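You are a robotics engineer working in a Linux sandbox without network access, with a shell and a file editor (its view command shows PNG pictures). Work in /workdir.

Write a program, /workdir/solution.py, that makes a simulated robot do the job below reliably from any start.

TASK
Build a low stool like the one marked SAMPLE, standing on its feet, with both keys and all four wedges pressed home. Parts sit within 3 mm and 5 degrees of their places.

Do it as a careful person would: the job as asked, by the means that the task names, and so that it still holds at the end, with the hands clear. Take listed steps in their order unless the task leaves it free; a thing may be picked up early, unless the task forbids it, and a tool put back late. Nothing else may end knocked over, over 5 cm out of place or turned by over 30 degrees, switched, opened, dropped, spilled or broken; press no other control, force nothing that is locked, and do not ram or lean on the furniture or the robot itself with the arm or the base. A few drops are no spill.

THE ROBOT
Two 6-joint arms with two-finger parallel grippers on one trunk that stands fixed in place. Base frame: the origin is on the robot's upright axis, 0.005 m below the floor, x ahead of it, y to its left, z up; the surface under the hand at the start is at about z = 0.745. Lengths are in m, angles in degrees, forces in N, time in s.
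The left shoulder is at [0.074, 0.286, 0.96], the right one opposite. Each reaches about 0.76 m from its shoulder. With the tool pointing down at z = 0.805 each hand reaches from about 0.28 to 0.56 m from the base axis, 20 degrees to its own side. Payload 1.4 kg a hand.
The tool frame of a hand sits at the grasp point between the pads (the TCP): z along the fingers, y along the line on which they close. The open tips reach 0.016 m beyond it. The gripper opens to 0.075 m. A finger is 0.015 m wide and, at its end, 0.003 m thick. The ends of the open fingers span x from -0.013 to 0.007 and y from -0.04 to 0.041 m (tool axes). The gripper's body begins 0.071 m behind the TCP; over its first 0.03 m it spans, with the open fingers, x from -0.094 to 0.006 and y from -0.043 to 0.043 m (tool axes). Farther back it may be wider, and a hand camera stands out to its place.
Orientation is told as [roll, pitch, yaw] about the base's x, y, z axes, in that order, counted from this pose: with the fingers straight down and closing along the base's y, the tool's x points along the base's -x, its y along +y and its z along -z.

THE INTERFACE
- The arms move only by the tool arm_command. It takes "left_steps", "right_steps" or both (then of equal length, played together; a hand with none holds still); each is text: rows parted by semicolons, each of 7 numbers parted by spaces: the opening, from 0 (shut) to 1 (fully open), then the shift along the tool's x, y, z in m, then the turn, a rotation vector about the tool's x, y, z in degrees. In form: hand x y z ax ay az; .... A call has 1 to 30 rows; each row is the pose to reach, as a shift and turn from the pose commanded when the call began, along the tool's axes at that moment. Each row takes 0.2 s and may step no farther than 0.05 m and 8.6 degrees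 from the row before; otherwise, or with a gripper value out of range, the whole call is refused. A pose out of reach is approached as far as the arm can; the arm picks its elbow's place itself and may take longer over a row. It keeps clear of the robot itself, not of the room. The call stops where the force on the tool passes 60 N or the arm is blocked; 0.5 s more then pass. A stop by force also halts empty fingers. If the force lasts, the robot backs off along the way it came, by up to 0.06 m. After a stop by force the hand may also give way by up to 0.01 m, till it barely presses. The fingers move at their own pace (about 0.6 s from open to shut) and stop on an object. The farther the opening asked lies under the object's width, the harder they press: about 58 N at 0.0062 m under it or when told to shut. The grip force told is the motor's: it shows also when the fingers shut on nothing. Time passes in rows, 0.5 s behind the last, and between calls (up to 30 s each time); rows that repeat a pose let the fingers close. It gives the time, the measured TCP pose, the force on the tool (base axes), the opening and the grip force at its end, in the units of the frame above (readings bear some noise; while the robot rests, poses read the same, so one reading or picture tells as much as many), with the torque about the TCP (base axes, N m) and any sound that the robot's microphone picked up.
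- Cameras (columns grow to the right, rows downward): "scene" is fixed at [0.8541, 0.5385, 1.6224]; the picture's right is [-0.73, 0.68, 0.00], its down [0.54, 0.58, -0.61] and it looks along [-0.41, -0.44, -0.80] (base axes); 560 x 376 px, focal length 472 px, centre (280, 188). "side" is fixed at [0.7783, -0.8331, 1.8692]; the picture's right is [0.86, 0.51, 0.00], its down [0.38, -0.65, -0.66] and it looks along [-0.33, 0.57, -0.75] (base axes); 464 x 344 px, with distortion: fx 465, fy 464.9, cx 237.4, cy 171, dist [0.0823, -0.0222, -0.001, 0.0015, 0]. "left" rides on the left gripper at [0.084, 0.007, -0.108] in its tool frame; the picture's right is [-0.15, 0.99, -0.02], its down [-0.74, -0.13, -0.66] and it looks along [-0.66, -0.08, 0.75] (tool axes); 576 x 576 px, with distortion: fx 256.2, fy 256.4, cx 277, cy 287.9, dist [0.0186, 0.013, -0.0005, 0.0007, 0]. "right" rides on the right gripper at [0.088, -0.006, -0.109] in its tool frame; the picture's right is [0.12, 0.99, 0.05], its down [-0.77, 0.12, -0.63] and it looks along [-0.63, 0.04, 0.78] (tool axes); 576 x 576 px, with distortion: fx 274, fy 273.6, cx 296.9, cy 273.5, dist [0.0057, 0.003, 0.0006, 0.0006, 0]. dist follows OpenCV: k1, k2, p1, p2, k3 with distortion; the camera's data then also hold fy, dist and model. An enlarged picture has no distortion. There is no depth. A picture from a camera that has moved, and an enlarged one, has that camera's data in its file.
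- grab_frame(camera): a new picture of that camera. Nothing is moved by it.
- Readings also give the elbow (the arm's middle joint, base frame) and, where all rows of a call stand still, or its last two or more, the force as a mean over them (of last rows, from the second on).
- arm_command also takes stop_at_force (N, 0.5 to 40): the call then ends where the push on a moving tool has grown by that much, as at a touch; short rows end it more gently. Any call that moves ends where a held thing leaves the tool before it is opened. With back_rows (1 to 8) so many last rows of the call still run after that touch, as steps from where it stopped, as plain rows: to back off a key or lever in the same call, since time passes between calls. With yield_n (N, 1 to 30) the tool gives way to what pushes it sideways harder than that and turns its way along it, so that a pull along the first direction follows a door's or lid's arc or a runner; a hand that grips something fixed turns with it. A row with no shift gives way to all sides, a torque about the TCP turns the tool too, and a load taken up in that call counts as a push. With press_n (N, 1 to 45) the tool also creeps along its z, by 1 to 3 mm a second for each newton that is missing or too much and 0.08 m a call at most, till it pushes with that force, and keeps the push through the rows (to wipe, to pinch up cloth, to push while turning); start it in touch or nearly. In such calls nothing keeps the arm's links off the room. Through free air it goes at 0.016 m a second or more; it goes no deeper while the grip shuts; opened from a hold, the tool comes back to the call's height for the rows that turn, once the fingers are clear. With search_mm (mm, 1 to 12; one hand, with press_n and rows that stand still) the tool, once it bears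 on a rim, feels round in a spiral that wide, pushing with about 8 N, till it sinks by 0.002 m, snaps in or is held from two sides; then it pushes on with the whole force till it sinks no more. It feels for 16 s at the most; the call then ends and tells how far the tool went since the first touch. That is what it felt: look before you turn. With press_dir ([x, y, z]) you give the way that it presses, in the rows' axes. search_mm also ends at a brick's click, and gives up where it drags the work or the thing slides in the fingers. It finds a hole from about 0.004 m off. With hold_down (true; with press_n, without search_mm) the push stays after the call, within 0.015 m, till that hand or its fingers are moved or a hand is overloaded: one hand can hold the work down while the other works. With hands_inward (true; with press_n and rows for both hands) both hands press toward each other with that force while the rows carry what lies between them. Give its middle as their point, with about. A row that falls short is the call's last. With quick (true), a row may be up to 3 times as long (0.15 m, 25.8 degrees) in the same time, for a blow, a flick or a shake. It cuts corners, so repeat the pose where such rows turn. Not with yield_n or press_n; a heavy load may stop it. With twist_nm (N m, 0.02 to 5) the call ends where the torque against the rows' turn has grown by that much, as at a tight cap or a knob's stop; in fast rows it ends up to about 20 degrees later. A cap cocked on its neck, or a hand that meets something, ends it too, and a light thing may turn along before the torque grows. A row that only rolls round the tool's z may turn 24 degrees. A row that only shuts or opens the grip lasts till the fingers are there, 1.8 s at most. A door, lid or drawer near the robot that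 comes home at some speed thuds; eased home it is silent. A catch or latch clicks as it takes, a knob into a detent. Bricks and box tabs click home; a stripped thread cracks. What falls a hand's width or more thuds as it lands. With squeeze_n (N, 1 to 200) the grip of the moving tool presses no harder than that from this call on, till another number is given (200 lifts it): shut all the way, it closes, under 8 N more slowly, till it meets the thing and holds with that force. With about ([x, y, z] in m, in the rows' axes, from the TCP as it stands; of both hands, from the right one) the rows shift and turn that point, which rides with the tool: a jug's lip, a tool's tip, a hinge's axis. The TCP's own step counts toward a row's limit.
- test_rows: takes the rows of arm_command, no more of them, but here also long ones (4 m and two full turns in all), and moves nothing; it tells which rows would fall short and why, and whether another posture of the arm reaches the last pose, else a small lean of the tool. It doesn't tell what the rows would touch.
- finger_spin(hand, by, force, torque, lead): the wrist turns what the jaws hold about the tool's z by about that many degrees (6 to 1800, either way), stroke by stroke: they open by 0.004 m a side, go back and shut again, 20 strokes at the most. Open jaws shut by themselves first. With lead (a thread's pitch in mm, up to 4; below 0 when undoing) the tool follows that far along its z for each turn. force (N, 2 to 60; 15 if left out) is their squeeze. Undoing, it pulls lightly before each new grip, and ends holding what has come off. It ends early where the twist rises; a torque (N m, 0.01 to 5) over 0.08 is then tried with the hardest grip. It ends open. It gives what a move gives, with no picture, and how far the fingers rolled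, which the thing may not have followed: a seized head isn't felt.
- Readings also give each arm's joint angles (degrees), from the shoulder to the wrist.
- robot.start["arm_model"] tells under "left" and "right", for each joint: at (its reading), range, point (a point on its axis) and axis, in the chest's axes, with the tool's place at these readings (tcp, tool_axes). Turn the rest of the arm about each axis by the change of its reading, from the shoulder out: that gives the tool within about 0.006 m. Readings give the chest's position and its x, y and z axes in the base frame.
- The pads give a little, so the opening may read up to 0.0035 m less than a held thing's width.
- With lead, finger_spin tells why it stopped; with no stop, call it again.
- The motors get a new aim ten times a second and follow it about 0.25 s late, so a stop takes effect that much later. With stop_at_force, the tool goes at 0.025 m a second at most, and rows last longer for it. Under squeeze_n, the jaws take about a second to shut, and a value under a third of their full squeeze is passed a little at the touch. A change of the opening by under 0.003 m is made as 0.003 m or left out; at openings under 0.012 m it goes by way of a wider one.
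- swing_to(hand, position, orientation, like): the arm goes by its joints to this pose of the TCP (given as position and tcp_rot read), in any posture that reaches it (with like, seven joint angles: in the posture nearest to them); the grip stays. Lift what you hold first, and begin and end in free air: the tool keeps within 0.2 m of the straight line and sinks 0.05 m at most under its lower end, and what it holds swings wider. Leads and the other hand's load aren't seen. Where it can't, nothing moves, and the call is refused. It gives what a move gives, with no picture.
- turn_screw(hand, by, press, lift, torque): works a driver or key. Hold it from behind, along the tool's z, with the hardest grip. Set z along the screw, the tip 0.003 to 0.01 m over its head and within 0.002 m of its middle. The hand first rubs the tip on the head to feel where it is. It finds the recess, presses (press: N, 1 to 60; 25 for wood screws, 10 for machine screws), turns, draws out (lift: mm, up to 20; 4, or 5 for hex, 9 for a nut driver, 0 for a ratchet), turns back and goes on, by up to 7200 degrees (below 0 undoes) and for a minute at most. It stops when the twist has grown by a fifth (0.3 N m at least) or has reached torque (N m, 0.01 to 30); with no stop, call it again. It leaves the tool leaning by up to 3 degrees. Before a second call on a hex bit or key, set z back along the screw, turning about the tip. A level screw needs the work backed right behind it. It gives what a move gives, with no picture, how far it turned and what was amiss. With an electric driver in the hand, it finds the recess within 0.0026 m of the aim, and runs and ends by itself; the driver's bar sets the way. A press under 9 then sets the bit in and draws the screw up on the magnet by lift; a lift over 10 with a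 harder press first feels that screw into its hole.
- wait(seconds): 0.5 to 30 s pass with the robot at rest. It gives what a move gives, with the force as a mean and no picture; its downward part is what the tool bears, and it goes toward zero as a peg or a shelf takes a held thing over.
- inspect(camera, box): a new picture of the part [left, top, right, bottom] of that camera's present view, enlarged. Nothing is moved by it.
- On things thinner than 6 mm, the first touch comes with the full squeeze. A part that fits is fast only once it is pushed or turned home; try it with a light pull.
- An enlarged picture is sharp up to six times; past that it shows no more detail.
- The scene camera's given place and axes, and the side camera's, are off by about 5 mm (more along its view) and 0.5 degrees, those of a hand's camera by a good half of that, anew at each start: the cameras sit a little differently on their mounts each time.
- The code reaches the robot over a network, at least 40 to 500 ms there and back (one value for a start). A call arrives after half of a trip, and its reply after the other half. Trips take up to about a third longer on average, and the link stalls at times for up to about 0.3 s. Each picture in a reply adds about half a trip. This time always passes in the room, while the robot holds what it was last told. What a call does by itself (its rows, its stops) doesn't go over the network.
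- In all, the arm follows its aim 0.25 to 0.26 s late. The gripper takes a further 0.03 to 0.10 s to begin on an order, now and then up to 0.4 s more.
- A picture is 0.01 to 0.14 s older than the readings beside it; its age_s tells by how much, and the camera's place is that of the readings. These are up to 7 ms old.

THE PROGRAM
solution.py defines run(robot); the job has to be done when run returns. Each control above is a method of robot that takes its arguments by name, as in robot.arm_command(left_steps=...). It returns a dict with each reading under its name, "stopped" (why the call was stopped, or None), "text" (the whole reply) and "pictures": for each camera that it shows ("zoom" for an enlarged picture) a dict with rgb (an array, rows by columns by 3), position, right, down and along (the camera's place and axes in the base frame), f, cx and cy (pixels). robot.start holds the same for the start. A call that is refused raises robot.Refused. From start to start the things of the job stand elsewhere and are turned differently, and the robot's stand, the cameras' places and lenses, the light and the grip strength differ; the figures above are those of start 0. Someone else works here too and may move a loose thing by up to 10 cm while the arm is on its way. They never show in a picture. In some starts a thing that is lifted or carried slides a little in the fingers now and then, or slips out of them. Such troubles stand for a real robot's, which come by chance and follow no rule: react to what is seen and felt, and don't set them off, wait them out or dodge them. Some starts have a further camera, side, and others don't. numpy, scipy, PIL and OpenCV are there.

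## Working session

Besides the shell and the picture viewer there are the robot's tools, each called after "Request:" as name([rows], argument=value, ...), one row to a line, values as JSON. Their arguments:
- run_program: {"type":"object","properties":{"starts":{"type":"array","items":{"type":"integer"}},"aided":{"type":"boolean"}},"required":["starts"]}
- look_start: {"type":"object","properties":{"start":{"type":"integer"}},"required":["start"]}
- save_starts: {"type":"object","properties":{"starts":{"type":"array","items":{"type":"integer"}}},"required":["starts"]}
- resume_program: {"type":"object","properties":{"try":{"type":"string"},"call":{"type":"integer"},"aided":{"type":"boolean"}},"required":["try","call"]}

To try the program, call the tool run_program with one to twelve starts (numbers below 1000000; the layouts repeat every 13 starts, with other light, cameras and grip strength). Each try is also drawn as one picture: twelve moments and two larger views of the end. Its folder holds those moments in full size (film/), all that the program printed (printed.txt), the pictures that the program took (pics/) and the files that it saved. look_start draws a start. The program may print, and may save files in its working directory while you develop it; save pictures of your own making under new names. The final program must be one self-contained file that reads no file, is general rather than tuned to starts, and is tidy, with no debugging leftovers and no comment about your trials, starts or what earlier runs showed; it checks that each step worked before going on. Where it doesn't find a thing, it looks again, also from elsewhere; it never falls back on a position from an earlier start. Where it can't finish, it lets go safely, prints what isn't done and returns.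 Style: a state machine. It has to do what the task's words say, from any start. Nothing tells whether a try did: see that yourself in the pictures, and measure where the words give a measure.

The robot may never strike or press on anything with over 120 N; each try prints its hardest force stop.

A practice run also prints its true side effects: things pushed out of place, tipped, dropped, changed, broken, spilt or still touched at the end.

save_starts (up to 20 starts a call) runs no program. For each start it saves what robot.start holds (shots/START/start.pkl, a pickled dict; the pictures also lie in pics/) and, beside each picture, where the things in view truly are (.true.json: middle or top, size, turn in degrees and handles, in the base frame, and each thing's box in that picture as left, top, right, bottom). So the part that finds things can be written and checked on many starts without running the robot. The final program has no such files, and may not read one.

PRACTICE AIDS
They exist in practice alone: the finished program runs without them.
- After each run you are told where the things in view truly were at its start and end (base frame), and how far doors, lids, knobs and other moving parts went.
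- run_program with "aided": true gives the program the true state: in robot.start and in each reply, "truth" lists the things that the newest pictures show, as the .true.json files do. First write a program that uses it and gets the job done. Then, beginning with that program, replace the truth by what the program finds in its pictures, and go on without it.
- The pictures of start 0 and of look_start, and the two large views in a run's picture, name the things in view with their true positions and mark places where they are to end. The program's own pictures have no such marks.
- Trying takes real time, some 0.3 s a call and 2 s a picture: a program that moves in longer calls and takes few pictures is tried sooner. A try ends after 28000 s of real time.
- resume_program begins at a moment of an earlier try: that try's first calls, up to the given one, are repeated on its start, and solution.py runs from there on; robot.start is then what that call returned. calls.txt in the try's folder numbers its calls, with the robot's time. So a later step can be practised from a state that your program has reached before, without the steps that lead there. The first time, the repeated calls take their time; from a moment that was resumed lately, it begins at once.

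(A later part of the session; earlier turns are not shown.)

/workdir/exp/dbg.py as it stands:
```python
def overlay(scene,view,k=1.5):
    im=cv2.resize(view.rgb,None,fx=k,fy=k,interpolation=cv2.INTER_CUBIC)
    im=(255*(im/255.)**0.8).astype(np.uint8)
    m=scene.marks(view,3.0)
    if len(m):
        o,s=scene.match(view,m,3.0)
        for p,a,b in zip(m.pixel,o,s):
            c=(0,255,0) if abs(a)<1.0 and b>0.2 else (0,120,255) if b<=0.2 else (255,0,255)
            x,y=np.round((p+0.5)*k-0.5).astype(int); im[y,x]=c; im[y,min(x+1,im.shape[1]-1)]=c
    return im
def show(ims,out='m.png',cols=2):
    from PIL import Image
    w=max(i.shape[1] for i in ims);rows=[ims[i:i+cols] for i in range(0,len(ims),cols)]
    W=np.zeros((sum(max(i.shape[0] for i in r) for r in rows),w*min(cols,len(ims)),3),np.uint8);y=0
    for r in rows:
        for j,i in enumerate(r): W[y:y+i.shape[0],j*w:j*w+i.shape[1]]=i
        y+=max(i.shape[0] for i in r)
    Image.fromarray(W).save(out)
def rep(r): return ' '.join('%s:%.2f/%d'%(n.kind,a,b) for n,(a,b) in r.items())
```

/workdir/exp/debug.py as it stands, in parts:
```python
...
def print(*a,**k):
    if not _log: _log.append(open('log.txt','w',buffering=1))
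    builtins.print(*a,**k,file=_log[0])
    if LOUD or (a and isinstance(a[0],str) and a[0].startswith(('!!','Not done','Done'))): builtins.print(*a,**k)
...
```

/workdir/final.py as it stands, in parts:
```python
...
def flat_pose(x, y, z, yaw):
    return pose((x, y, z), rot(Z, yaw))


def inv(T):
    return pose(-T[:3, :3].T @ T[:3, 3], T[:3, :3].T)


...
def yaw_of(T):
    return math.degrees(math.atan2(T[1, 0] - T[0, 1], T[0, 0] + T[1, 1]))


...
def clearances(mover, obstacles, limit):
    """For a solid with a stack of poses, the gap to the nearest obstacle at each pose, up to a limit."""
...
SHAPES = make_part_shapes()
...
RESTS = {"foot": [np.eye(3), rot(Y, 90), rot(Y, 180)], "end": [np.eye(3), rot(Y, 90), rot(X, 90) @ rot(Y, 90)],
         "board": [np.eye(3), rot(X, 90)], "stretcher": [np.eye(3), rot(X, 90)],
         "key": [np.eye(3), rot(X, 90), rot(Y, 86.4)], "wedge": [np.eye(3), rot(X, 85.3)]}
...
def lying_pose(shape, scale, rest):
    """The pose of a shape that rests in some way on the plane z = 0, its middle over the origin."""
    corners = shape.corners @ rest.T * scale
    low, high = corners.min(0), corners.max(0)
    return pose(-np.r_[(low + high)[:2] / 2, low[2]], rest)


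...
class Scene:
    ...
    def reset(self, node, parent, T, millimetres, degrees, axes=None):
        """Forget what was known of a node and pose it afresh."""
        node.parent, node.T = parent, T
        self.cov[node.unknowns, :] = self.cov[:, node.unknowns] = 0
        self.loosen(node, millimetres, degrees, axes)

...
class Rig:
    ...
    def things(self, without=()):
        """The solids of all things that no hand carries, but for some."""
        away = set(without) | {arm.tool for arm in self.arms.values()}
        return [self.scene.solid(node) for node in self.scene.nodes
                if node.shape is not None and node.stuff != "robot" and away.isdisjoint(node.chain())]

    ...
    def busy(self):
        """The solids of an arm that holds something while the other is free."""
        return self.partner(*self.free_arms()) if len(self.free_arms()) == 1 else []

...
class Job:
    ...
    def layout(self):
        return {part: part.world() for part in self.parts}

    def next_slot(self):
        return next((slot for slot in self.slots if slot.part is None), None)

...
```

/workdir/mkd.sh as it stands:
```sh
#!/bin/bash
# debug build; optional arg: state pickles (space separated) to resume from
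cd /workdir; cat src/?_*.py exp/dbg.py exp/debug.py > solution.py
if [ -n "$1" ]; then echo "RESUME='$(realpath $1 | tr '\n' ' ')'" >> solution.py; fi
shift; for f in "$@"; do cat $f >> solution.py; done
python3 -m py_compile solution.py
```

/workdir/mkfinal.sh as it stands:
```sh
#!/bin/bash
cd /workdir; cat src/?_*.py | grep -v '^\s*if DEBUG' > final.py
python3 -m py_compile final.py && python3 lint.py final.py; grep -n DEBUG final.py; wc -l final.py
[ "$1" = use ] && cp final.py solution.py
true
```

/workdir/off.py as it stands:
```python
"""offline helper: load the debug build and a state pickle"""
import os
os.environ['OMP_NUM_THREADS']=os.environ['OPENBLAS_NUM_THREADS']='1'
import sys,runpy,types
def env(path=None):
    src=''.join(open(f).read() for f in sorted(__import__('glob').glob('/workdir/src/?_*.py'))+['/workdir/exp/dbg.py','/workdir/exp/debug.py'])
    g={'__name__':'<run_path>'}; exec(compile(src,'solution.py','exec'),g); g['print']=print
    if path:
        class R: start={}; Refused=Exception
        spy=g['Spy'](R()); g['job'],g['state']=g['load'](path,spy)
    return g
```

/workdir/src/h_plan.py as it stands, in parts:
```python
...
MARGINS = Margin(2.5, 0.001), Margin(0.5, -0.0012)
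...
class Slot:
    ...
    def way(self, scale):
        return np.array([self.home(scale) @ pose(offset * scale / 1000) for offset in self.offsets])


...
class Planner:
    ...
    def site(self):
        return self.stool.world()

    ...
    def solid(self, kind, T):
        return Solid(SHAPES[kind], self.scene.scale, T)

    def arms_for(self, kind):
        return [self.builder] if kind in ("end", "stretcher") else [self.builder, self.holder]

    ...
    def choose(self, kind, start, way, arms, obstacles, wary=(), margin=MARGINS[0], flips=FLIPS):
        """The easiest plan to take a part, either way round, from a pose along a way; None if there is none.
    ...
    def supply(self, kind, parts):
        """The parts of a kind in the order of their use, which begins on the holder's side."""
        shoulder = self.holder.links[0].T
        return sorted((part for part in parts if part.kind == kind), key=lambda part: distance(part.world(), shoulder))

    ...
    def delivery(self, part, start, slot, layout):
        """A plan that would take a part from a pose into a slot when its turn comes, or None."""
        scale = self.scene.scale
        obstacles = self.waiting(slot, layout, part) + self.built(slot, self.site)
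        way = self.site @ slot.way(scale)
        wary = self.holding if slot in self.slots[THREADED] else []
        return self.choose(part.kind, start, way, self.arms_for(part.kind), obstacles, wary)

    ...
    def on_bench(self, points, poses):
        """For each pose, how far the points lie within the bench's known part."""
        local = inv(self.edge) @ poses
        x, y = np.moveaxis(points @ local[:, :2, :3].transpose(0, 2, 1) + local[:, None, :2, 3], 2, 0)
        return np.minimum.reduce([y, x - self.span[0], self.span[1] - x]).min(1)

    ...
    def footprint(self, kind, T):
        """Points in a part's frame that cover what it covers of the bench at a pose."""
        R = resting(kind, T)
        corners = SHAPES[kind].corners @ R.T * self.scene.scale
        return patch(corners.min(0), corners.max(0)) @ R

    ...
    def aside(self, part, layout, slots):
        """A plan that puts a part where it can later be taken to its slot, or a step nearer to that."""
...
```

View /workdir/runs/087_start55/film.png

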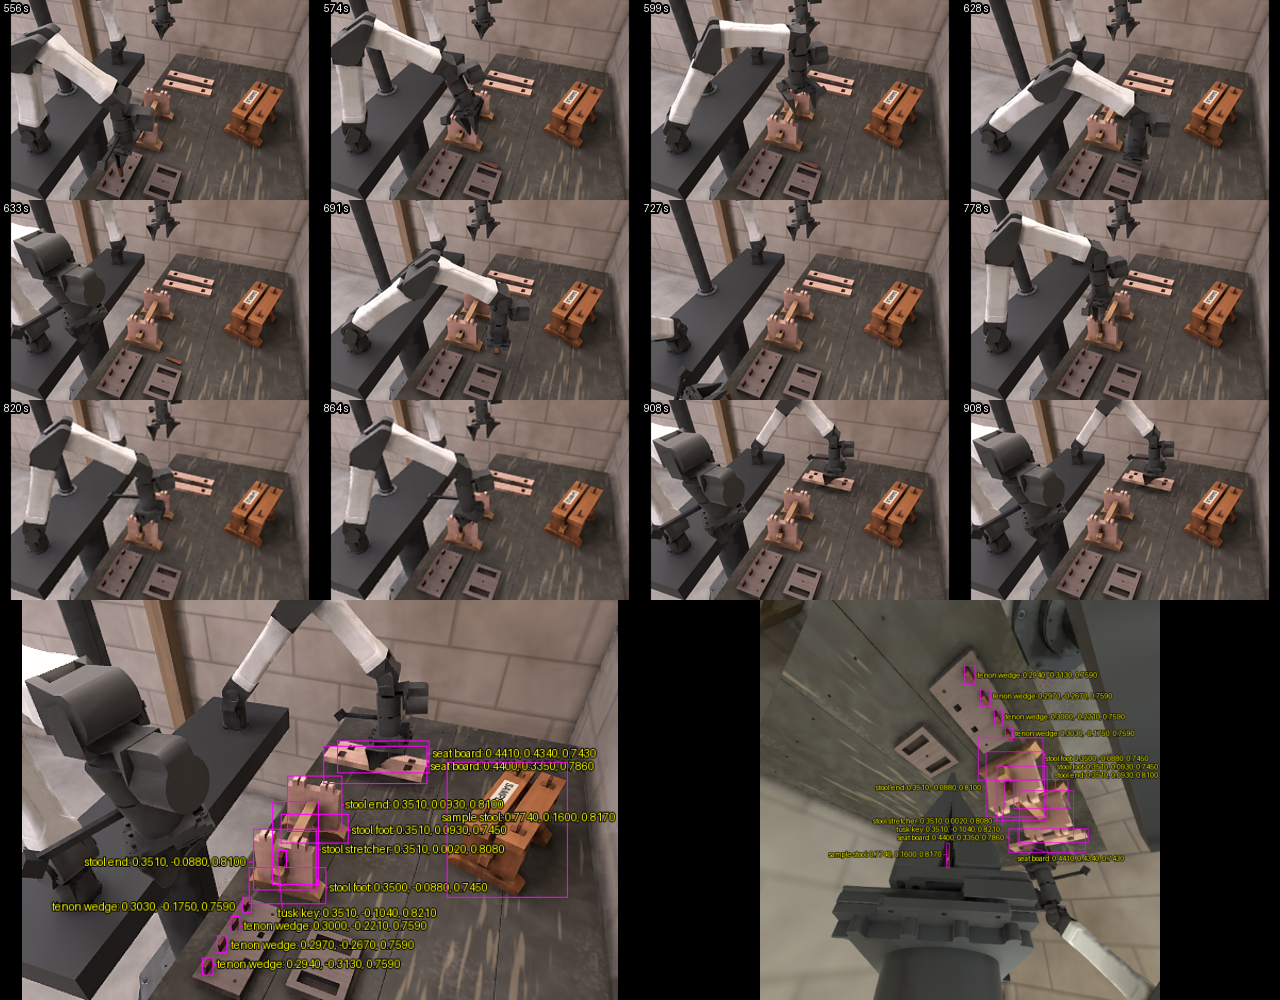

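```bash
cd /workdir; cat exp/stoptip.py; ./mkd.sh "runs/060_start56/state_325.pkl" exp/stoptip.py; cat > t85.py <<'E'
import off,sys,time,numpy as np
g=off.env(sys.argv[1]); globals().update({k:v for k,v in g.items() if not k.startswith('__')})
pl=job.planner; sc=job.scene; rig=job.rig
slot=job.next_slot(); part=job.supply(slot)[0]; print(slot.kind, pl.site[:3,3]*1000, yaw_of(pl.site))
rnd=np.random.default_rng(int(sys.argv[2])); n=0
while n<1:
    x,y,yaw=rnd.uniform((-.22,-.15,0),(.3,.15,360)); rest=rnd.integers(1,len(RESTS[part.kind]))
    T=pl.site@flat_pose(x,y,0,yaw)@lying_pose(SHAPES[part.kind],sc.scale,RESTS[part.kind][rest])
    if clearances(pl.solid(part.kind,T[None]),rig.things([part]),0.003)[0]<0 or pl.on_bench(pl.footprint(part.kind,T),T[None])[0]<0: continue
    n+=1
    for k in range(4):
        sc.reset(part,rig.bench,inv(rig.bench.T)@T,1,1)
        print(T[:3,3]*1000,T[:3,2].round(2),[bool(pl.choose(slot.kind,T,job.way(slot),pl.arms_for(slot.kind),rig.things([part]),rig.busy(),m)) for m in MARGINS], bool(pl.delivery(part,T,slot,job.layout())))
        p=pl.aside(part,job.layout(),[slot]); T=p.way[-1]
print(job.way(slot)[-1]); print((pl.site@slot.way(sc.scale))[-1])
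E
python3 t85.py runs/059_start55/state_391.pkl 1
```

```text
_next2=Job.next_step
def next_step(self):
    st=_next2(self)
    if st.__name__ not in ('tip_part','search'):
        print('!! upright [%d]'%self.rig.robot.n); return None
    return st
Job.next_step=next_step
def spy(self,arm,tag):
    robot=self.rig.robot; robot.grab_frame(camera='scene')
    x=min([x for x in robot.truth if x['name'] in KIND],key=lambda x:np.linalg.norm(x['centre']-arm.tool.T[:3,3]))
    low=min(heights(b)[0] for b,_ in arm.hand_bodies(arm.tool.T[None],arm.width))
    print('!!  %-5s tilt %s low %.1f at %s finger low %.1f pitch %.1f F %s'%(tag,x.get('tilt'),1000*(x['foot_top_z'][0]-DEBUG.z0),np.array(x['centre'])*1000,1000*(low-self.rig.floor()),tilt_of(arm.tool.T)-90,arm.force))
_slip=Hands.slip_out
def slip_out(self,arm):
    spy(self,arm,'open'); _slip(self,arm); spy(self,arm,'out')
Hands.slip_out=slip_out
_rel=Hands.release
def release(self,arm,*a):
    if a[-1] in (0.034,0.014): print('!! pad',apply(inv(arm.load.T),PAD)*1000); spy(self,arm,'down')
    _rel(self,arm,*a)
Hands.release=release
key [350.4   2.7 735.1] -90.36853019506154
[461.3 -25.3 739.7] [ 0.8 -0.6  0.1] [False, False] False
[516.7  71.9 739.7] [-0.1 -1.   0.1] [False, False] True
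[516.7  71.9 739.7] [-0.1 -1.   0.1] [False, False] True
[516.7  71.9 739.7] [-0.1 -1.   0.1] [False, False] True
[[-0.   1.  -0.   0.3]
 [-1.  -0.  -0.1 -0.1]
 [-0.1  0.   1.   0.8]
 [ 0.   0.   0.   1. ]]
[[-0.   1.  -0.   0.3]
 [-1.  -0.  -0.1 -0.1]
 [-0.1 -0.   1.   0.8]
 [ 0.   0.   0.   1. ]]
```

Request:
resume_program(try="060_start56", call=325, aided=true)

```text
start 56: the program ran to its end; ended at 621 s after 56 calls; force stops 0; side effects: none; picture: runs/088_start56/film.png
truly, at the start (base frame, m): stool stretcher middle [0.63, 0.028, 0.763], turned -162.0 degrees; stool end middle [0.637, -0.086, 0.816], turned -77.0 degrees; stool foot middle [0.438, 0.346, 0.754], turned 0.0 degrees; seat board middle [0.516, 0.183, 0.751], turned 0.0 degrees; tusk key middle [0.516, -0.144, 0.777], turned -77.0 degrees; stool end middle [0.654, -0.16, 0.816], turned -77.0 degrees; stool foot middle [0.404, 0.596, 0.754], turned -36.0 degrees; seat board middle [0.438, 0.502, 0.751], turned 26.0 degrees; tusk key middle [0.528, -0.199, 0.777], turned -77.0 degrees; tenon wedge middle [0.455, -0.112, 0.767], turned -77.0 degrees; tenon wedge middle [0.465, -0.156, 0.767], turned -77.0 degrees; tenon wedge middle [0.475, -0.201, 0.767], turned -77.0 degrees; tenon wedge middle [0.485, -0.245, 0.767], turned -77.0 degrees
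truly, at the end (base frame, m): stool stretcher middle [0.548, 0.102, 0.763], turned -53.0 degrees; stool end middle [0.402, 0.265, 0.818], turned -79.0 degrees; stool foot middle [0.443, 0.031, 0.754], turned 100.0 degrees; seat board middle [0.55, 0.316, 0.751], turned 98.0 degrees; tusk key middle [0.516, -0.144, 0.777], turned -77.0 degrees; stool end middle [0.654, -0.16, 0.816], turned -77.0 degrees; stool foot middle [0.402, 0.265, 0.754], turned -80.0 degrees; seat board middle [0.438, 0.502, 0.751], turned 26.0 degrees; tusk key middle [0.528, -0.199, 0.777], turned -77.0 degrees; tenon wedge middle [0.455, -0.112, 0.767], turned -77.0 degrees; tenon wedge middle [0.465, -0.156, 0.767], turned -77.0 degrees; tenon wedge middle [0.475, -0.201, 0.767], turned -77.0 degrees; tenon wedge middle [0.485, -0.245, 0.767], turned -77.0 degrees; sample stool middle [0.863, 0.319, 0.825], turned -72.0 degrees
!! pad [-24.    6.8  20.7]
!!  down  tilt 22 low 0.0 at [647.  10. 766.] finger low -1.0 pitch 17.2 F [-3.7  2.5  4.8]
!! [343] the stretcher isn't where it should be ['tip_part', 'move', 'watch'] []
!! lost stretcher [348]
!! found stretcher moved 12 turned 90 up [ -0. 100.   0.] low 0 [360]
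!! pad [-71.7   8.   21.2]
!!  down  tilt 23 low 0.0 at [555. 106. 766.] finger low 1.9 pitch 19.1 F [-4.2 -2.5  5. ]
!! upright [381]
```

```bash
cd /workdir && ls runs/074_start67/*.pkl runs/074_start74/*.pkl runs/046_start8/*.pkl | grep -E '_(200|127|214)\.'; ./mkd.sh "runs/074_start67/state_200.pkl runs/074_start74/state_127.pkl runs/046_start8/state_214.pkl" exp/stoptip.py; grep -n "RESUME" exp/debug.py | head
```

```text
runs/046_start8/state_214.pkl
runs/074_start67/state_200.pkl
runs/074_start74/state_127.pkl
94:RESUME=None
98:    if robot.truth and not RESUME: DEBUG.z0=[t for t in robot.truth if t['name']=='seat board'][0]['foot_top_z'][0]; print('true floor',DEBUG.z0,'scale',[t for t in robot.truth if t['name']=='seat board'][0]['size'][0]/.28)
100:        if RESUME:
104:            job,state=load(min(RESUME.split(),key=miss),robot); job.run(state)
```

Request:
resume_program(try="074_start67", call=200, aided=true)

```text
start 67: the program ran to its end; ended at 468 s after 97 calls; force stops 0; side effects: none; picture: runs/089_start67/film.png
truly, at the start (base frame, m): stool stretcher middle [0.605, 0.14, 0.758], turned -99.0 degrees; stool end middle [0.622, -0.1, 0.81], turned -83.0 degrees; stool foot middle [0.477, 0.062, 0.748], turned 9.0 degrees; seat board middle [0.53, 0.407, 0.746], turned 35.0 degrees; tusk key middle [0.495, -0.144, 0.771], turned -83.0 degrees; stool end middle [0.631, -0.173, 0.81], turned -83.0 degrees; stool foot middle [0.385, 0.656, 0.748], turned -111.0 degrees; seat board middle [0.493, 0.553, 0.746], turned 12.0 degrees; tusk key middle [0.501, -0.2, 0.771], turned -83.0 degrees; tenon wedge middle [0.439, -0.107, 0.761], turned -83.0 degrees; tenon wedge middle [0.444, -0.152, 0.761], turned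 -83.0 degrees; tenon wedge middle [0.45, -0.196, 0.761], turned -83.0 degrees; tenon wedge middle [0.455, -0.24, 0.761], turned -83.0 degrees
truly, at the end (base frame, m): stool stretcher middle [0.646, 0.197, 0.758], turned 146.0 degrees; stool end middle [0.417, 0.201, 0.811], turned -81.0 degrees; stool foot middle [0.417, 0.201, 0.748], turned 100.0 degrees; seat board middle [0.53, 0.407, 0.746], turned 35.0 degrees; tusk key middle [0.495, -0.144, 0.771], turned -83.0 degrees; stool end middle [0.631, -0.173, 0.81], turned -83.0 degrees; stool foot middle [0.457, -0.026, 0.748], turned -80.0 degrees; seat board middle [0.496, 0.539, 0.746], turned 17.0 degrees; tusk key middle [0.501, -0.2, 0.771], turned -83.0 degrees; tenon wedge middle [0.439, -0.107, 0.761], turned -83.0 degrees; tenon wedge middle [0.444, -0.152, 0.761], turned -83.0 degrees; tenon wedge middle [0.45, -0.196, 0.761], turned -83.0 degrees; tenon wedge middle [0.455, -0.24, 0.761], turned -83.0 degrees; sample stool middle [0.876, 0.287, 0.818], turned -76.0 degrees
!! pad [-69.2   6.6  20.7]
!!  down  tilt 19 low 0.0 at [575. 189. 760.] finger low -0.2 pitch 19.1 F [-3.4 -4.   5.4]
!! [225] the stretcher isn't where it should be ['tip_part', 'move', 'watch'] []
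!! lost stretcher [230]
!! found stretcher moved 26 turned 90 up [ -0. 100.   0.] low -0 [241]
!! pad [45.1  6.7 20.9]
!!  down  tilt 19 low 0.0 at [423. 689. 760.] finger low 1.0 pitch 19.0 F [-1.4 -2.3  5.7]
!! [260] the stretcher isn't where it should be ['tip_part', 'move', 'watch'] []
!! lost stretcher [265]
!! found stretcher moved 17 turned 90 up [ -0. 100.   0.] low -0 [275]
!! pad [ 0.7  6.2 20.8]
!!  down  tilt 19 low 0.0 at [653. 223. 760.] finger low 0.3 pitch 19.1 F [-6.   2.2  5.8]
!! upright [297]
```

Request:
resume_program(try="074_start74", call=127, aided=true)

```text
start 74: the program ran to its end; ended at 268 s after 23 calls; force stops 0; side effects: none; picture: runs/090_start74/film.png
truly, at the start (base frame, m): stool stretcher middle [0.499, -0.057, 0.756], turned 94.0 degrees; stool end middle [0.617, -0.261, 0.808], turned -86.0 degrees; stool foot middle [0.632, 0.052, 0.746], turned -91.0 degrees; seat board middle [0.513, 0.24, 0.743], turned 12.0 degrees; tusk key middle [0.488, -0.298, 0.769], turned -86.0 degrees; stool end middle [0.622, -0.336, 0.808], turned -86.0 degrees; stool foot middle [0.519, 0.443, 0.746], turned -89.0 degrees; seat board middle [0.504, 0.338, 0.743], turned 0.0 degrees; tusk key middle [0.492, -0.355, 0.769], turned -86.0 degrees; tenon wedge middle [0.433, -0.258, 0.759], turned -86.0 degrees; tenon wedge middle [0.436, -0.303, 0.759], turned -86.0 degrees; tenon wedge middle [0.439, -0.348, 0.759], turned -86.0 degrees; tenon wedge middle [0.442, -0.393, 0.759], turned -86.0 degrees
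truly, at the end (base frame, m): stool stretcher middle [0.606, -0.439, 0.756], turned 2.0 degrees; stool end middle [0.617, -0.261, 0.808], turned -86.0 degrees; stool foot middle [0.614, 0.061, 0.746], turned -146.0 degrees; seat board middle [0.513, 0.24, 0.743], turned 12.0 degrees; tusk key middle [0.488, -0.298, 0.769], turned -86.0 degrees; stool end middle [0.622, -0.336, 0.808], turned -86.0 degrees; stool foot middle [0.442, 0.045, 0.746], turned -90.0 degrees; seat board middle [0.504, 0.338, 0.743], turned 0.0 degrees; tusk key middle [0.492, -0.355, 0.769], turned -86.0 degrees; tenon wedge middle [0.433, -0.258, 0.759], turned -86.0 degrees; tenon wedge middle [0.436, -0.303, 0.759], turned -86.0 degrees; tenon wedge middle [0.439, -0.348, 0.759], turned -86.0 degrees; tenon wedge middle [0.442, -0.393, 0.759], turned -86.0 degrees; sample stool middle [0.899, 0.103, 0.817], turned -95.0 degrees
!! pad [-9.9  0.6 11.2]
!!  down  tilt 34 low 0.0 at [623.  67. 755.] finger low 9.9 pitch 34.4 F [-4.4 -2.9  4.8]
!!  open  tilt 14 low 0.0 at [618.  64. 751.] finger low -1.9 pitch 33.7 F [-8.1 -6.5  9.5]
!!  out   tilt 0 low 0.0 at [614.  61. 746.] finger low -0.2 pitch 46.4 F [ 2.   1.2 -1. ]
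!! upright [150]
```

Request:
resume_program(try="046_start8", call=214, aided=true)

```text
start 8: the program ran to its end; ended at 520 s after 81 calls; force stops 0; side effects: none; picture: runs/091_start8/film.png
truly, at the start (base frame, m): stool stretcher middle [0.503, 0.099, 0.756], turned 1.0 degrees; stool end middle [0.613, -0.252, 0.808], turned -86.0 degrees; stool foot middle [0.543, -0.023, 0.747], turned -147.0 degrees; seat board middle [0.621, 0.526, 0.744], turned -153.0 degrees; tusk key middle [0.484, -0.29, 0.769], turned -86.0 degrees; stool end middle [0.618, -0.327, 0.808], turned -86.0 degrees; stool foot middle [0.437, 0.168, 0.747], turned 99.0 degrees; seat board middle [0.496, 0.314, 0.744], turned -145.0 degrees; tusk key middle [0.487, -0.346, 0.769], turned -86.0 degrees; tenon wedge middle [0.429, -0.25, 0.76], turned -86.0 degrees; tenon wedge middle [0.432, -0.295, 0.76], turned -86.0 degrees; tenon wedge middle [0.435, -0.339, 0.76], turned -86.0 degrees; tenon wedge middle [0.439, -0.384, 0.76], turned -86.0 degrees
truly, at the end (base frame, m): stool stretcher middle [0.439, 0.012, 0.793], turned 90.0 degrees; stool end middle [0.439, 0.108, 0.812], turned -90.0 degrees; stool foot middle [0.439, 0.116, 0.748], turned -90.0 degrees; seat board middle [0.621, 0.526, 0.744], turned -153.0 degrees; tusk key middle [0.484, -0.29, 0.769], turned -86.0 degrees; stool end middle [0.639, 0.147, 0.745], turned -83.0 degrees; stool foot middle [0.441, -0.117, 0.747], turned 90.0 degrees; seat board middle [0.496, 0.314, 0.744], turned -145.0 degrees; tusk key middle [0.487, -0.346, 0.769], turned -86.0 degrees; tenon wedge middle [0.429, -0.25, 0.76], turned -86.0 degrees; tenon wedge middle [0.432, -0.295, 0.76],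 turned -86.0 degrees; tenon wedge middle [0.435, -0.339, 0.76], turned -86.0 degrees; tenon wedge middle [0.439, -0.384, 0.76], turned -86.0 degrees
!! found end moved 119 turned 95 up [  -0. -100.    0.] low 0 [223]
!! [229] the end isn't where it should be ['tip_part', 'leave_end', 'watch'] []
!! lost end [233]
!! found end moved 3 turned 8 up [-13.4   0.   99.1] low 7 [255]
!! pad [-0.5 48.9 16.2]
!!  down  tilt 90 low 0.0 at [635. 153. 777.] finger low 53.3 pitch 23.2 F [-1.2 -0.4  3.7]
!!  open  tilt 90 low 0.0 at [631. 151. 769.] finger low 40.5 pitch 23.2 F [-1.5 -0.6  0.2]
!!  out   tilt 90 low 0.0 at [639. 147. 745.] finger low 32.4 pitch 31.2 F [-0.1 -0.5 -2.2]
!! [278] the end isn't where it should be ['tip_part', 'move', 'watch'] []
!! lost end [282]
!! found end moved 29 turned 10 up [-100.    0.    0.] low -0 [293]
!! upright [295]
```

```bash
cd /workdir && diff src_v10/i_skill.py src/i_skill.py | head -40; diff src_v10/h_plan.py src/h_plan.py | sed -n 1,120p; ls runs | tail -42 | tr '\n' ' '; for r in runs/07[5-9]_* runs/08[0-3]_*; do echo $r; grep '!!' $r/log.txt | grep -v 'lost\|found' | cut -c1-140 | head -12; done
```

```text
272a273,294
> 
>     def drag(self, part, plan):
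>         """Bear on a part with the shut fingertips and draw it along a plan's way, over which they come in."""
>         rig, arm = self.rig, plan.arm
>         tool, pull = plan.way[0] @ plan.grasp, (plan.way[-1] - plan.way[0])[:3, 3]
>         crown = apply(plan.grasp, 0.016 * Z)
> 
>         def target(height, share=0):
>             return shifted(tool, apply(part.world() - plan.way[0], crown) + height * Z + share * pull)
> 
>         if DEBUG: DEBUG.plan(part, plan)
>         self.go(arm, target(HOVER, 1), 0.0)
>         self.watch([arm], [part])
>         rig.glide(arm, target(0.012, 1), target(0.012))
>         self.examine(arm, part)
>         rig.settle(arm, target(0.005), 0.0015)
>         leads = [arm.yielding(force, apply(part.world(), crown)) for force in (-5 * Z, 2 * unit(pull) - 5 * Z)]
>         rig.glide(arm, target(0), target(0, 1), step=0.004, leads=leads)
>         if DEBUG: print('!!  dragged',pull*1000,arm.force,(arm.tool.T-target(0,1))[:3,3]*1000)
>         rig.relax(arm)
>         rig.glide(arm, target(HOVER, 1))
>         self.scene.reset(part, rig.bench, inv(rig.bench.T) @ shifted(part.world(), pull), *ASKEW)
80a81,90
> def make_touches():
>     """Tool poses that put the lowest point of the shut fingertips on the origin, leaning in any way."""
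>     found = []
>     for yaw, tilt, roll in itertools.product(range(0, 360, 20), range(-30, 46, 15), both_ways(0, 18, 36, 50)):
>         T = tool_pose((0, 0, 0), yaw, tilt) @ pose(R=rot(X, roll))
>         tip = (0.0015, 0, 0.016) - np.sign(T[2, :3].round(2)) * (0.0055, 0.0022, 0)
>         found.append((T @ pose(-tip), 0.0, (tilt ** 2 + roll ** 2) / 45 ** 2))
>     return Grasps(*map(np.array, zip(*found)))
> 
> 
127a138,142
> def is_on_end(kind, T):
>     """Whether a part at a pose stands on its tip or stub, as it does in its rack."""
>     return kind not in LOOSE and not rest_of(kind, T)
> 
> 
462c477
<         if not len(grasps.T) or (kind not in LOOSE and not rest_of(kind, start)):
---
>         if not len(grasps.T) or (is_on_end(kind, start) and kind != "key"):
493,496c508,510
<     def handier(self, part, layout, roll=0):
<         """A plan that sets a part down in easy reach, rolled by some degrees so that it drops onto its next face."""
<         kind, start, arms = part.kind, layout[part], self.rig.free_arms()
<         grasps, others = self.grasps(kind, start), self.waiting(self.slots[0], layout, part)
---
>     def rolled_ways(self, kind, start, others, roll):
>         """Ways that set a part down rolled by some degrees toward its next face, and each arm's costs per grasp."""
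>         grasps, arms = self.grasps(kind, start), self.rig.free_arms()
502,512c516,540
<         steps = np.array([pose(0.045 * before[2, :3]), np.eye(4)])
<         options = []
<         for arm in arms:
<             costs = (self.taking_costs(arm, kind, start, others) + self.hand_costs(arm, grasps, spots[:1], [], 0.002)
<                      + np.max([arm.strain(spots[:, None] @ step @ grasps.T) for step in steps], axis=0))
<             costs = costs.min(1) + onward + crowding + MOVE * (off_site < 0.03)
<             options += [(costs[index], arm, spots[index]) for index in np.flatnonzero(np.isfinite(costs))]
<         if DEBUG: print('  tip options',len(options),np.sort([o[0] for o in options])[:5])
<         plans = (self.choose(kind, start, spot @ steps, [arm], others, self.rig.busy(), MARGINS[1], FLIPS[:1])
<                  for _, arm, spot in sorted(options, key=lambda option: option[0])[:60])
<         return next(filter(None, plans), None)
---
>         ways = spots[:, None] @ np.array([pose(0.045 * before[2, :3]), np.eye(4)])
>         return ways, {arm: (onward + crowding + MOVE * (off_site < 0.03))[:, None]
>                       + self.hand_costs(arm, grasps, spots[:1], [], 0.002)
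>                       + arm.strain(ways[:, :, None] @ grasps.T).max(1) for arm in arms}
> 
>     def tipping(self, part, layout, rolls):
>         """A plan that rolls a part by one of some angles; failing that, one that lays it where it can be rolled."""
>         kind, start, others = part.kind, layout[part], self.waiting(self.slots[0], layout, part)
>         rolling, later = {}, 0.0
>         for roll in (*rolls, 0):
>             ways, placing = self.rolled_ways(kind, start, others, roll)
>             if roll:
>                 rolling = {arm: costs.min(0) for arm, costs in placing.items()}
>             else:
>                 later = np.min([(placing[arm] + rolling[arm]).min(1, initial=40) for arm in placing], axis=0)
>             options = []
>             for arm in placing:
>                 costs = (self.taking_costs(arm, kind, start, others) + placing[arm]).min(1) + later
>                 options += [(cost, arm, way) for cost, way in zip(costs, ways) if np.isfinite(cost)]
>             if DEBUG: print('  tip options',roll,len(options),np.sort([o[0] for o in options])[:5])
>             for _, arm, way in sorted(options, key=lambda option: option[0])[:60]:
>                 plan = self.choose(kind, start, way, [arm], others, self.rig.busy(), MARGINS[1], FLIPS[:1])
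>                 if plan:
>                     return plan
>         return None
536a565,598
>         return None
> 
>     def crown(self, kind, T):
>         """A point on top of a part at a pose, near its middle but well off its holes."""
>         shape, scale = SHAPES[kind], self.scene.scale
>         eye, reach = apply(T, shape.middle * scale) + Z, min(shape.radius / 10, 0.007)
>         for offset in sorted(itertools.product(both_ways(0, 0.025, 0.05), repeat=2), key=np.linalg.norm):
>             rays = (*offset, -1) + reach * np.array([0 * X, X, -X, Y, -Y])
>             depths = shape.cast(apply(inv(T), eye) / scale, rays @ T[:3, :3] / scale)[0]
>             if depths.max() < depths.min() + 0.01:
>                 return eye + depths[0] * rays[0]
>         raise Setback("the %s offers no face to the fingertips" % kind)
> 
>     def drag(self, part):
>         """For a part that no hand can take at all: a plan to draw it into the open under the shut fingertips."""
>         rig, kind, start = self.rig, part.kind, part.world()
>         others, outline, arms = rig.things([part]), self.footprint(kind, start), rig.free_arms()
>         touches, crown, options = make_touches(), pose(self.crown(kind, start)), []
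>         touching = {arm: self.hand_costs(arm, touches, crown[None], others, 0.0) for arm in arms}
>         tools = inv(start) @ crown @ touches.T
>         for heading, count in itertools.product(range(0, 360, 15), (4, 7, 11, 16)):
>             way = np.array([shifted(start, 0.01 * step * rot(Z, heading) @ X) for step in range(count)])
>             gaps, inside = clearances(self.solid(kind, way), others, 0.003), self.on_bench(outline, way)[-1]
>             before, after = np.minimum(plan_gaps(outline, way[[0, -1]], others), 0.05)
>             if gaps.min() > gaps[0] - 0.002 and inside > 0.01:
>                 taking = min(self.taking_costs(arm, kind, way[-1], others).min(initial=np.inf) for arm in arms)
>                 for arm in arms if np.isfinite(taking) or after > before + 0.005 else ():
>                     costs = (min(taking, 12) + 0.1 / (after + 0.005) + 0.08 * count + touching[arm]
>                              + arm.strain(way[[0, -1], None] @ tools).max(0))
>                     options += [(cost, arm, T, way) for cost, T in zip(costs, tools) if np.isfinite(cost)]
>         for _, arm, T, way in sorted(options, key=lambda option: option[0]):
>             paths = (inverse(arm.hand, poses @ T) for poses in (way_down(way[-1]), way, lifted(way, 0.012)))
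>             if all(rig.room(arm, path, 0.0, others, limit=0.003).min() > 0.002 for path in paths):
>                 return Plan(arm, np.eye(4), T, 0.0, 0.0, way)
071_start67 071_start68 071_start69 071_start70 071_start71 071_start72 073_start62 074_start62 074_start67 074_start73 074_start74 074_start75 074_start76 075_start74 076_start74 077_start56 078_start67 079_start56 080_start67 081_start56 082_start67 083_start8 084_start77 084_start78 084_start79 084_start80 084_start81 084_start82 084_start83 084_start84 084_start85 084_start86 084_start87 084_start88 085_start55 086_start55 087_start55 088_start56 089_start67 090_start74 091_start8 x runs/075_start74
!!  open   stool foot tilt 15 at [619.  64. 751.] finger low -1.7 pitch 33.5 F [-5.4 -4.   7.1]
!!  out    stool foot tilt 0 at [613.  61. 746.] finger low -0.3 pitch 46.4 F [ 1.9  1.3 -1.2]
!! upright [149]
runs/076_start74
!! [341] the stretcher isn't where it should be ['tip_part', 'move', 'fetch'] []
!! upright [356]
runs/077_start56
!!  open   stool stretcher tilt 90 at [652.  -5. 754.] finger low -3.8 pitch 13.5 F [-2.5  0.8  7.7]
!!  out    stool stretcher tilt 90 at [652.  -5. 754.] finger low -0.5 pitch 32.3 F [ 1.  -0.2 -1.8]
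!! [347] the stretcher isn't where it should be ['tip_part', 'move', 'watch'] []
!!  open   stool stretcher tilt 90 at [561. 110. 754.] finger low -3.0 pitch 16.6 F [-4.2 -2.1  8.1]
!!  out    stool stretcher tilt 90 at [561. 110. 754.] finger low -0.9 pitch 39.3 F [-3.8 -1.5  2.8]
!! [383] the stretcher isn't where it should be ['tip_part', 'move', 'watch'] []
!!  open   stool stretcher tilt 90 at [366. 666. 754.] finger low -2.7 pitch 14.9 F [-3.1 -2.3 13.6]
!!  out    stool stretcher tilt 90 at [366. 666. 754.] finger low 0.1 pitch 42.9 F [ 0.1  0.6 -2.2]
!! [420] the stretcher isn't where it should be ['tip_part', 'move', 'watch'] []
!!  open   stool stretcher tilt 159 at [646.  14. 766.] finger low -3.7 pitch 17.1 F [-2.2  0.3  8. ]
!!  out    stool stretcher tilt 159 at [646.  14. 766.] finger low -0.5 pitch 37.2 F [ 0.2 -1.3  1. ]
!! upright [457]
runs/078_start67
!!  open   stool stretcher tilt 90 at [591. 192. 748.] finger low -2.3 pitch 16.5 F [-1.4 -1.6  5.2]
!!  out    stool stretcher tilt 90 at [591. 192. 748.] finger low -0.4 pitch 45.5 F [-3.  -3.1  3.1]
!! [227] the stretcher isn't where it should be ['tip_part', 'move', 'watch'] []
!!  open   stool stretcher tilt 90 at [422. 702. 748.] finger low -0.9 pitch 16.2 F [-1.4 -4.   8.9]
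!!  out    stool stretcher tilt 90 at [422. 702. 748.] finger low 1.4 pitch 45.6 F [ 0.5  0.6 -2. ]
!! [264] the stretcher isn't where it should be ['tip_part', 'move', 'watch'] []
!!  open   stool stretcher tilt 90 at [649. 286. 748.] finger low -2.2 pitch 15.2 F [-4.8  0.7  9.7]
!!  out    stool stretcher tilt 90 at [649. 286. 748.] finger low 0.4 pitch 44.6 F [ 1.4 -0.6 -1.4]
!! [298] the stretcher isn't where it should be ['tip_part', 'move', 'watch'] []
!!  open   stool stretcher tilt 161 at [637. 301. 760.] finger low -1.4 pitch 17.9 F [-4.2  1.2  6.1]
!!  out    stool stretcher tilt 180 at [632. 305. 758.] finger low 0.0 pitch 40.9 F [ 1.4 -0.9 -0.8]
!! upright [336]
runs/079_start56
!! pad [-23.1   9.7  20.8]
!!  down  tilt 14 low 7.0 at [648.  12. 773.] finger low -2.8 pitch 11.1 F [-6.9  3.2  9.3]
!!  open  tilt 90 low 0.0 at [663. -16. 754.] finger low -3.8 pitch 6.8 F [-5.1  2.4 10.5]
!!  out   tilt 90 low 0.0 at [663. -16. 754.] finger low 0.1 pitch 30.2 F [-0.1  0.3 -2.7]
!! [346] the stretcher isn't where it should be ['tip_part', 'move', 'watch'] []
!! pad [-20.9  12.8  21.1]
!!  down  tilt 15 low 6.0 at [666.  50. 772.] finger low -3.0 pitch 11.3 F [-5.6 -4.2  9.4]
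!!  open  tilt 90 low 0.0 at [685.  32. 754.] finger low -4.2 pitch 8.5 F [-2.9 -0.4 13.3]
!!  out   tilt 90 low 0.0 at [685.  32. 754.] finger low 0.1 pitch 32.0 F [ 6.3  5.2 -2.2]
!! [387] the stretcher isn't where it should be ['tip_part', 'move', 'watch'] []
!! pad [ 1.   7.  20.9]
!!  down  tilt 168 low 8.0 at [370. 650. 774.] finger low -2.0 pitch 11.5 F [-2.4 -3.8 10.6]
runs/080_start67
!! pad [-70.    8.3  20.7]
!!  down  tilt 12 low 1.0 at [573. 188. 764.] finger low -2.4 pitch 12.8 F [-4.5 -3.   8.6]
!!  open  tilt 90 low 0.0 at [601. 190. 748.] finger low -4.3 pitch 8.6 F [-5.3 -3.3 12.7]
!!  out   tilt 90 low 0.0 at [601. 190. 748.] finger low 2.8 pitch 48.4 F [-5.2 -5.2  1.6]
!! [229] the stretcher isn't where it should be ['tip_part', 'move', 'watch'] []
!! pad [-24.7   7.4  19.9]
!!  down  tilt 166 low 7.0 at [668. 313. 767.] finger low -2.4 pitch 12.3 F [-6.5  0.2  9.4]
!!  open  tilt 90 low 0.0 at [698. 298. 748.] finger low -3.5 pitch 7.7 F [-6.6  0.6 11.6]
!!  out   tilt 90 low 0.0 at [698. 298. 748.] finger low 2.5 pitch 35.8 F [ 1.   0.8 -2.7]
!! [267] the stretcher isn't where it should be ['tip_part', 'move', 'watch'] []
!! [284] the stretcher can't be turned over ['tip_part'] []
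!! [290] the stretcher can't be turned over ['tip_part'] []
runs/081_start56
!! pad [-23.8   6.7  20.7]
!!  down  tilt 22 low 0.0 at [647.  10. 766.] finger low -0.3 pitch 17.8 F [-3.9  2.9  4.8]
!! upright [346]
runs/082_start67
!! pad [-69.2   8.7  20.7]
!!  down  tilt 19 low 0.0 at [573. 187. 760.] finger low 0.7 pitch 18.7 F [-2.8 -3.2  4.8]
!! [226] the stretcher isn't where it should be ['tip_part', 'move', 'watch'] []
!! upright [244]
runs/083_start8
!! [229] the end isn't where it should be ['tip_part', 'leave_end', 'watch'] []
!! pad [-0.5 46.5 14.4]
!!  down  tilt 90 low 0.0 at [635. 154. 776.] finger low 52.0 pitch 24.1 F [-5.6 -3.1  3.7]
!!  open  tilt 90 low 0.0 at [631. 152. 769.] finger low 39.4 pitch 24.1 F [-0.1  0.   0. ]
!!  out   tilt 90 low 0.0 at [637. 148. 745.] finger low 31.4 pitch 32.4 F [-0.  -0.2 -2.5]
!! upright [281]
```

```bash
cd /workdir && cp -r src src_v11 && ./mkfinal.sh use && awk 'length>120' solution.py; grep -c DEBUG solution.py; df -h /workdir | tail -1
```

```text
3350 final.py
0
/dev/vda        252G   24G   58G  29% /
```

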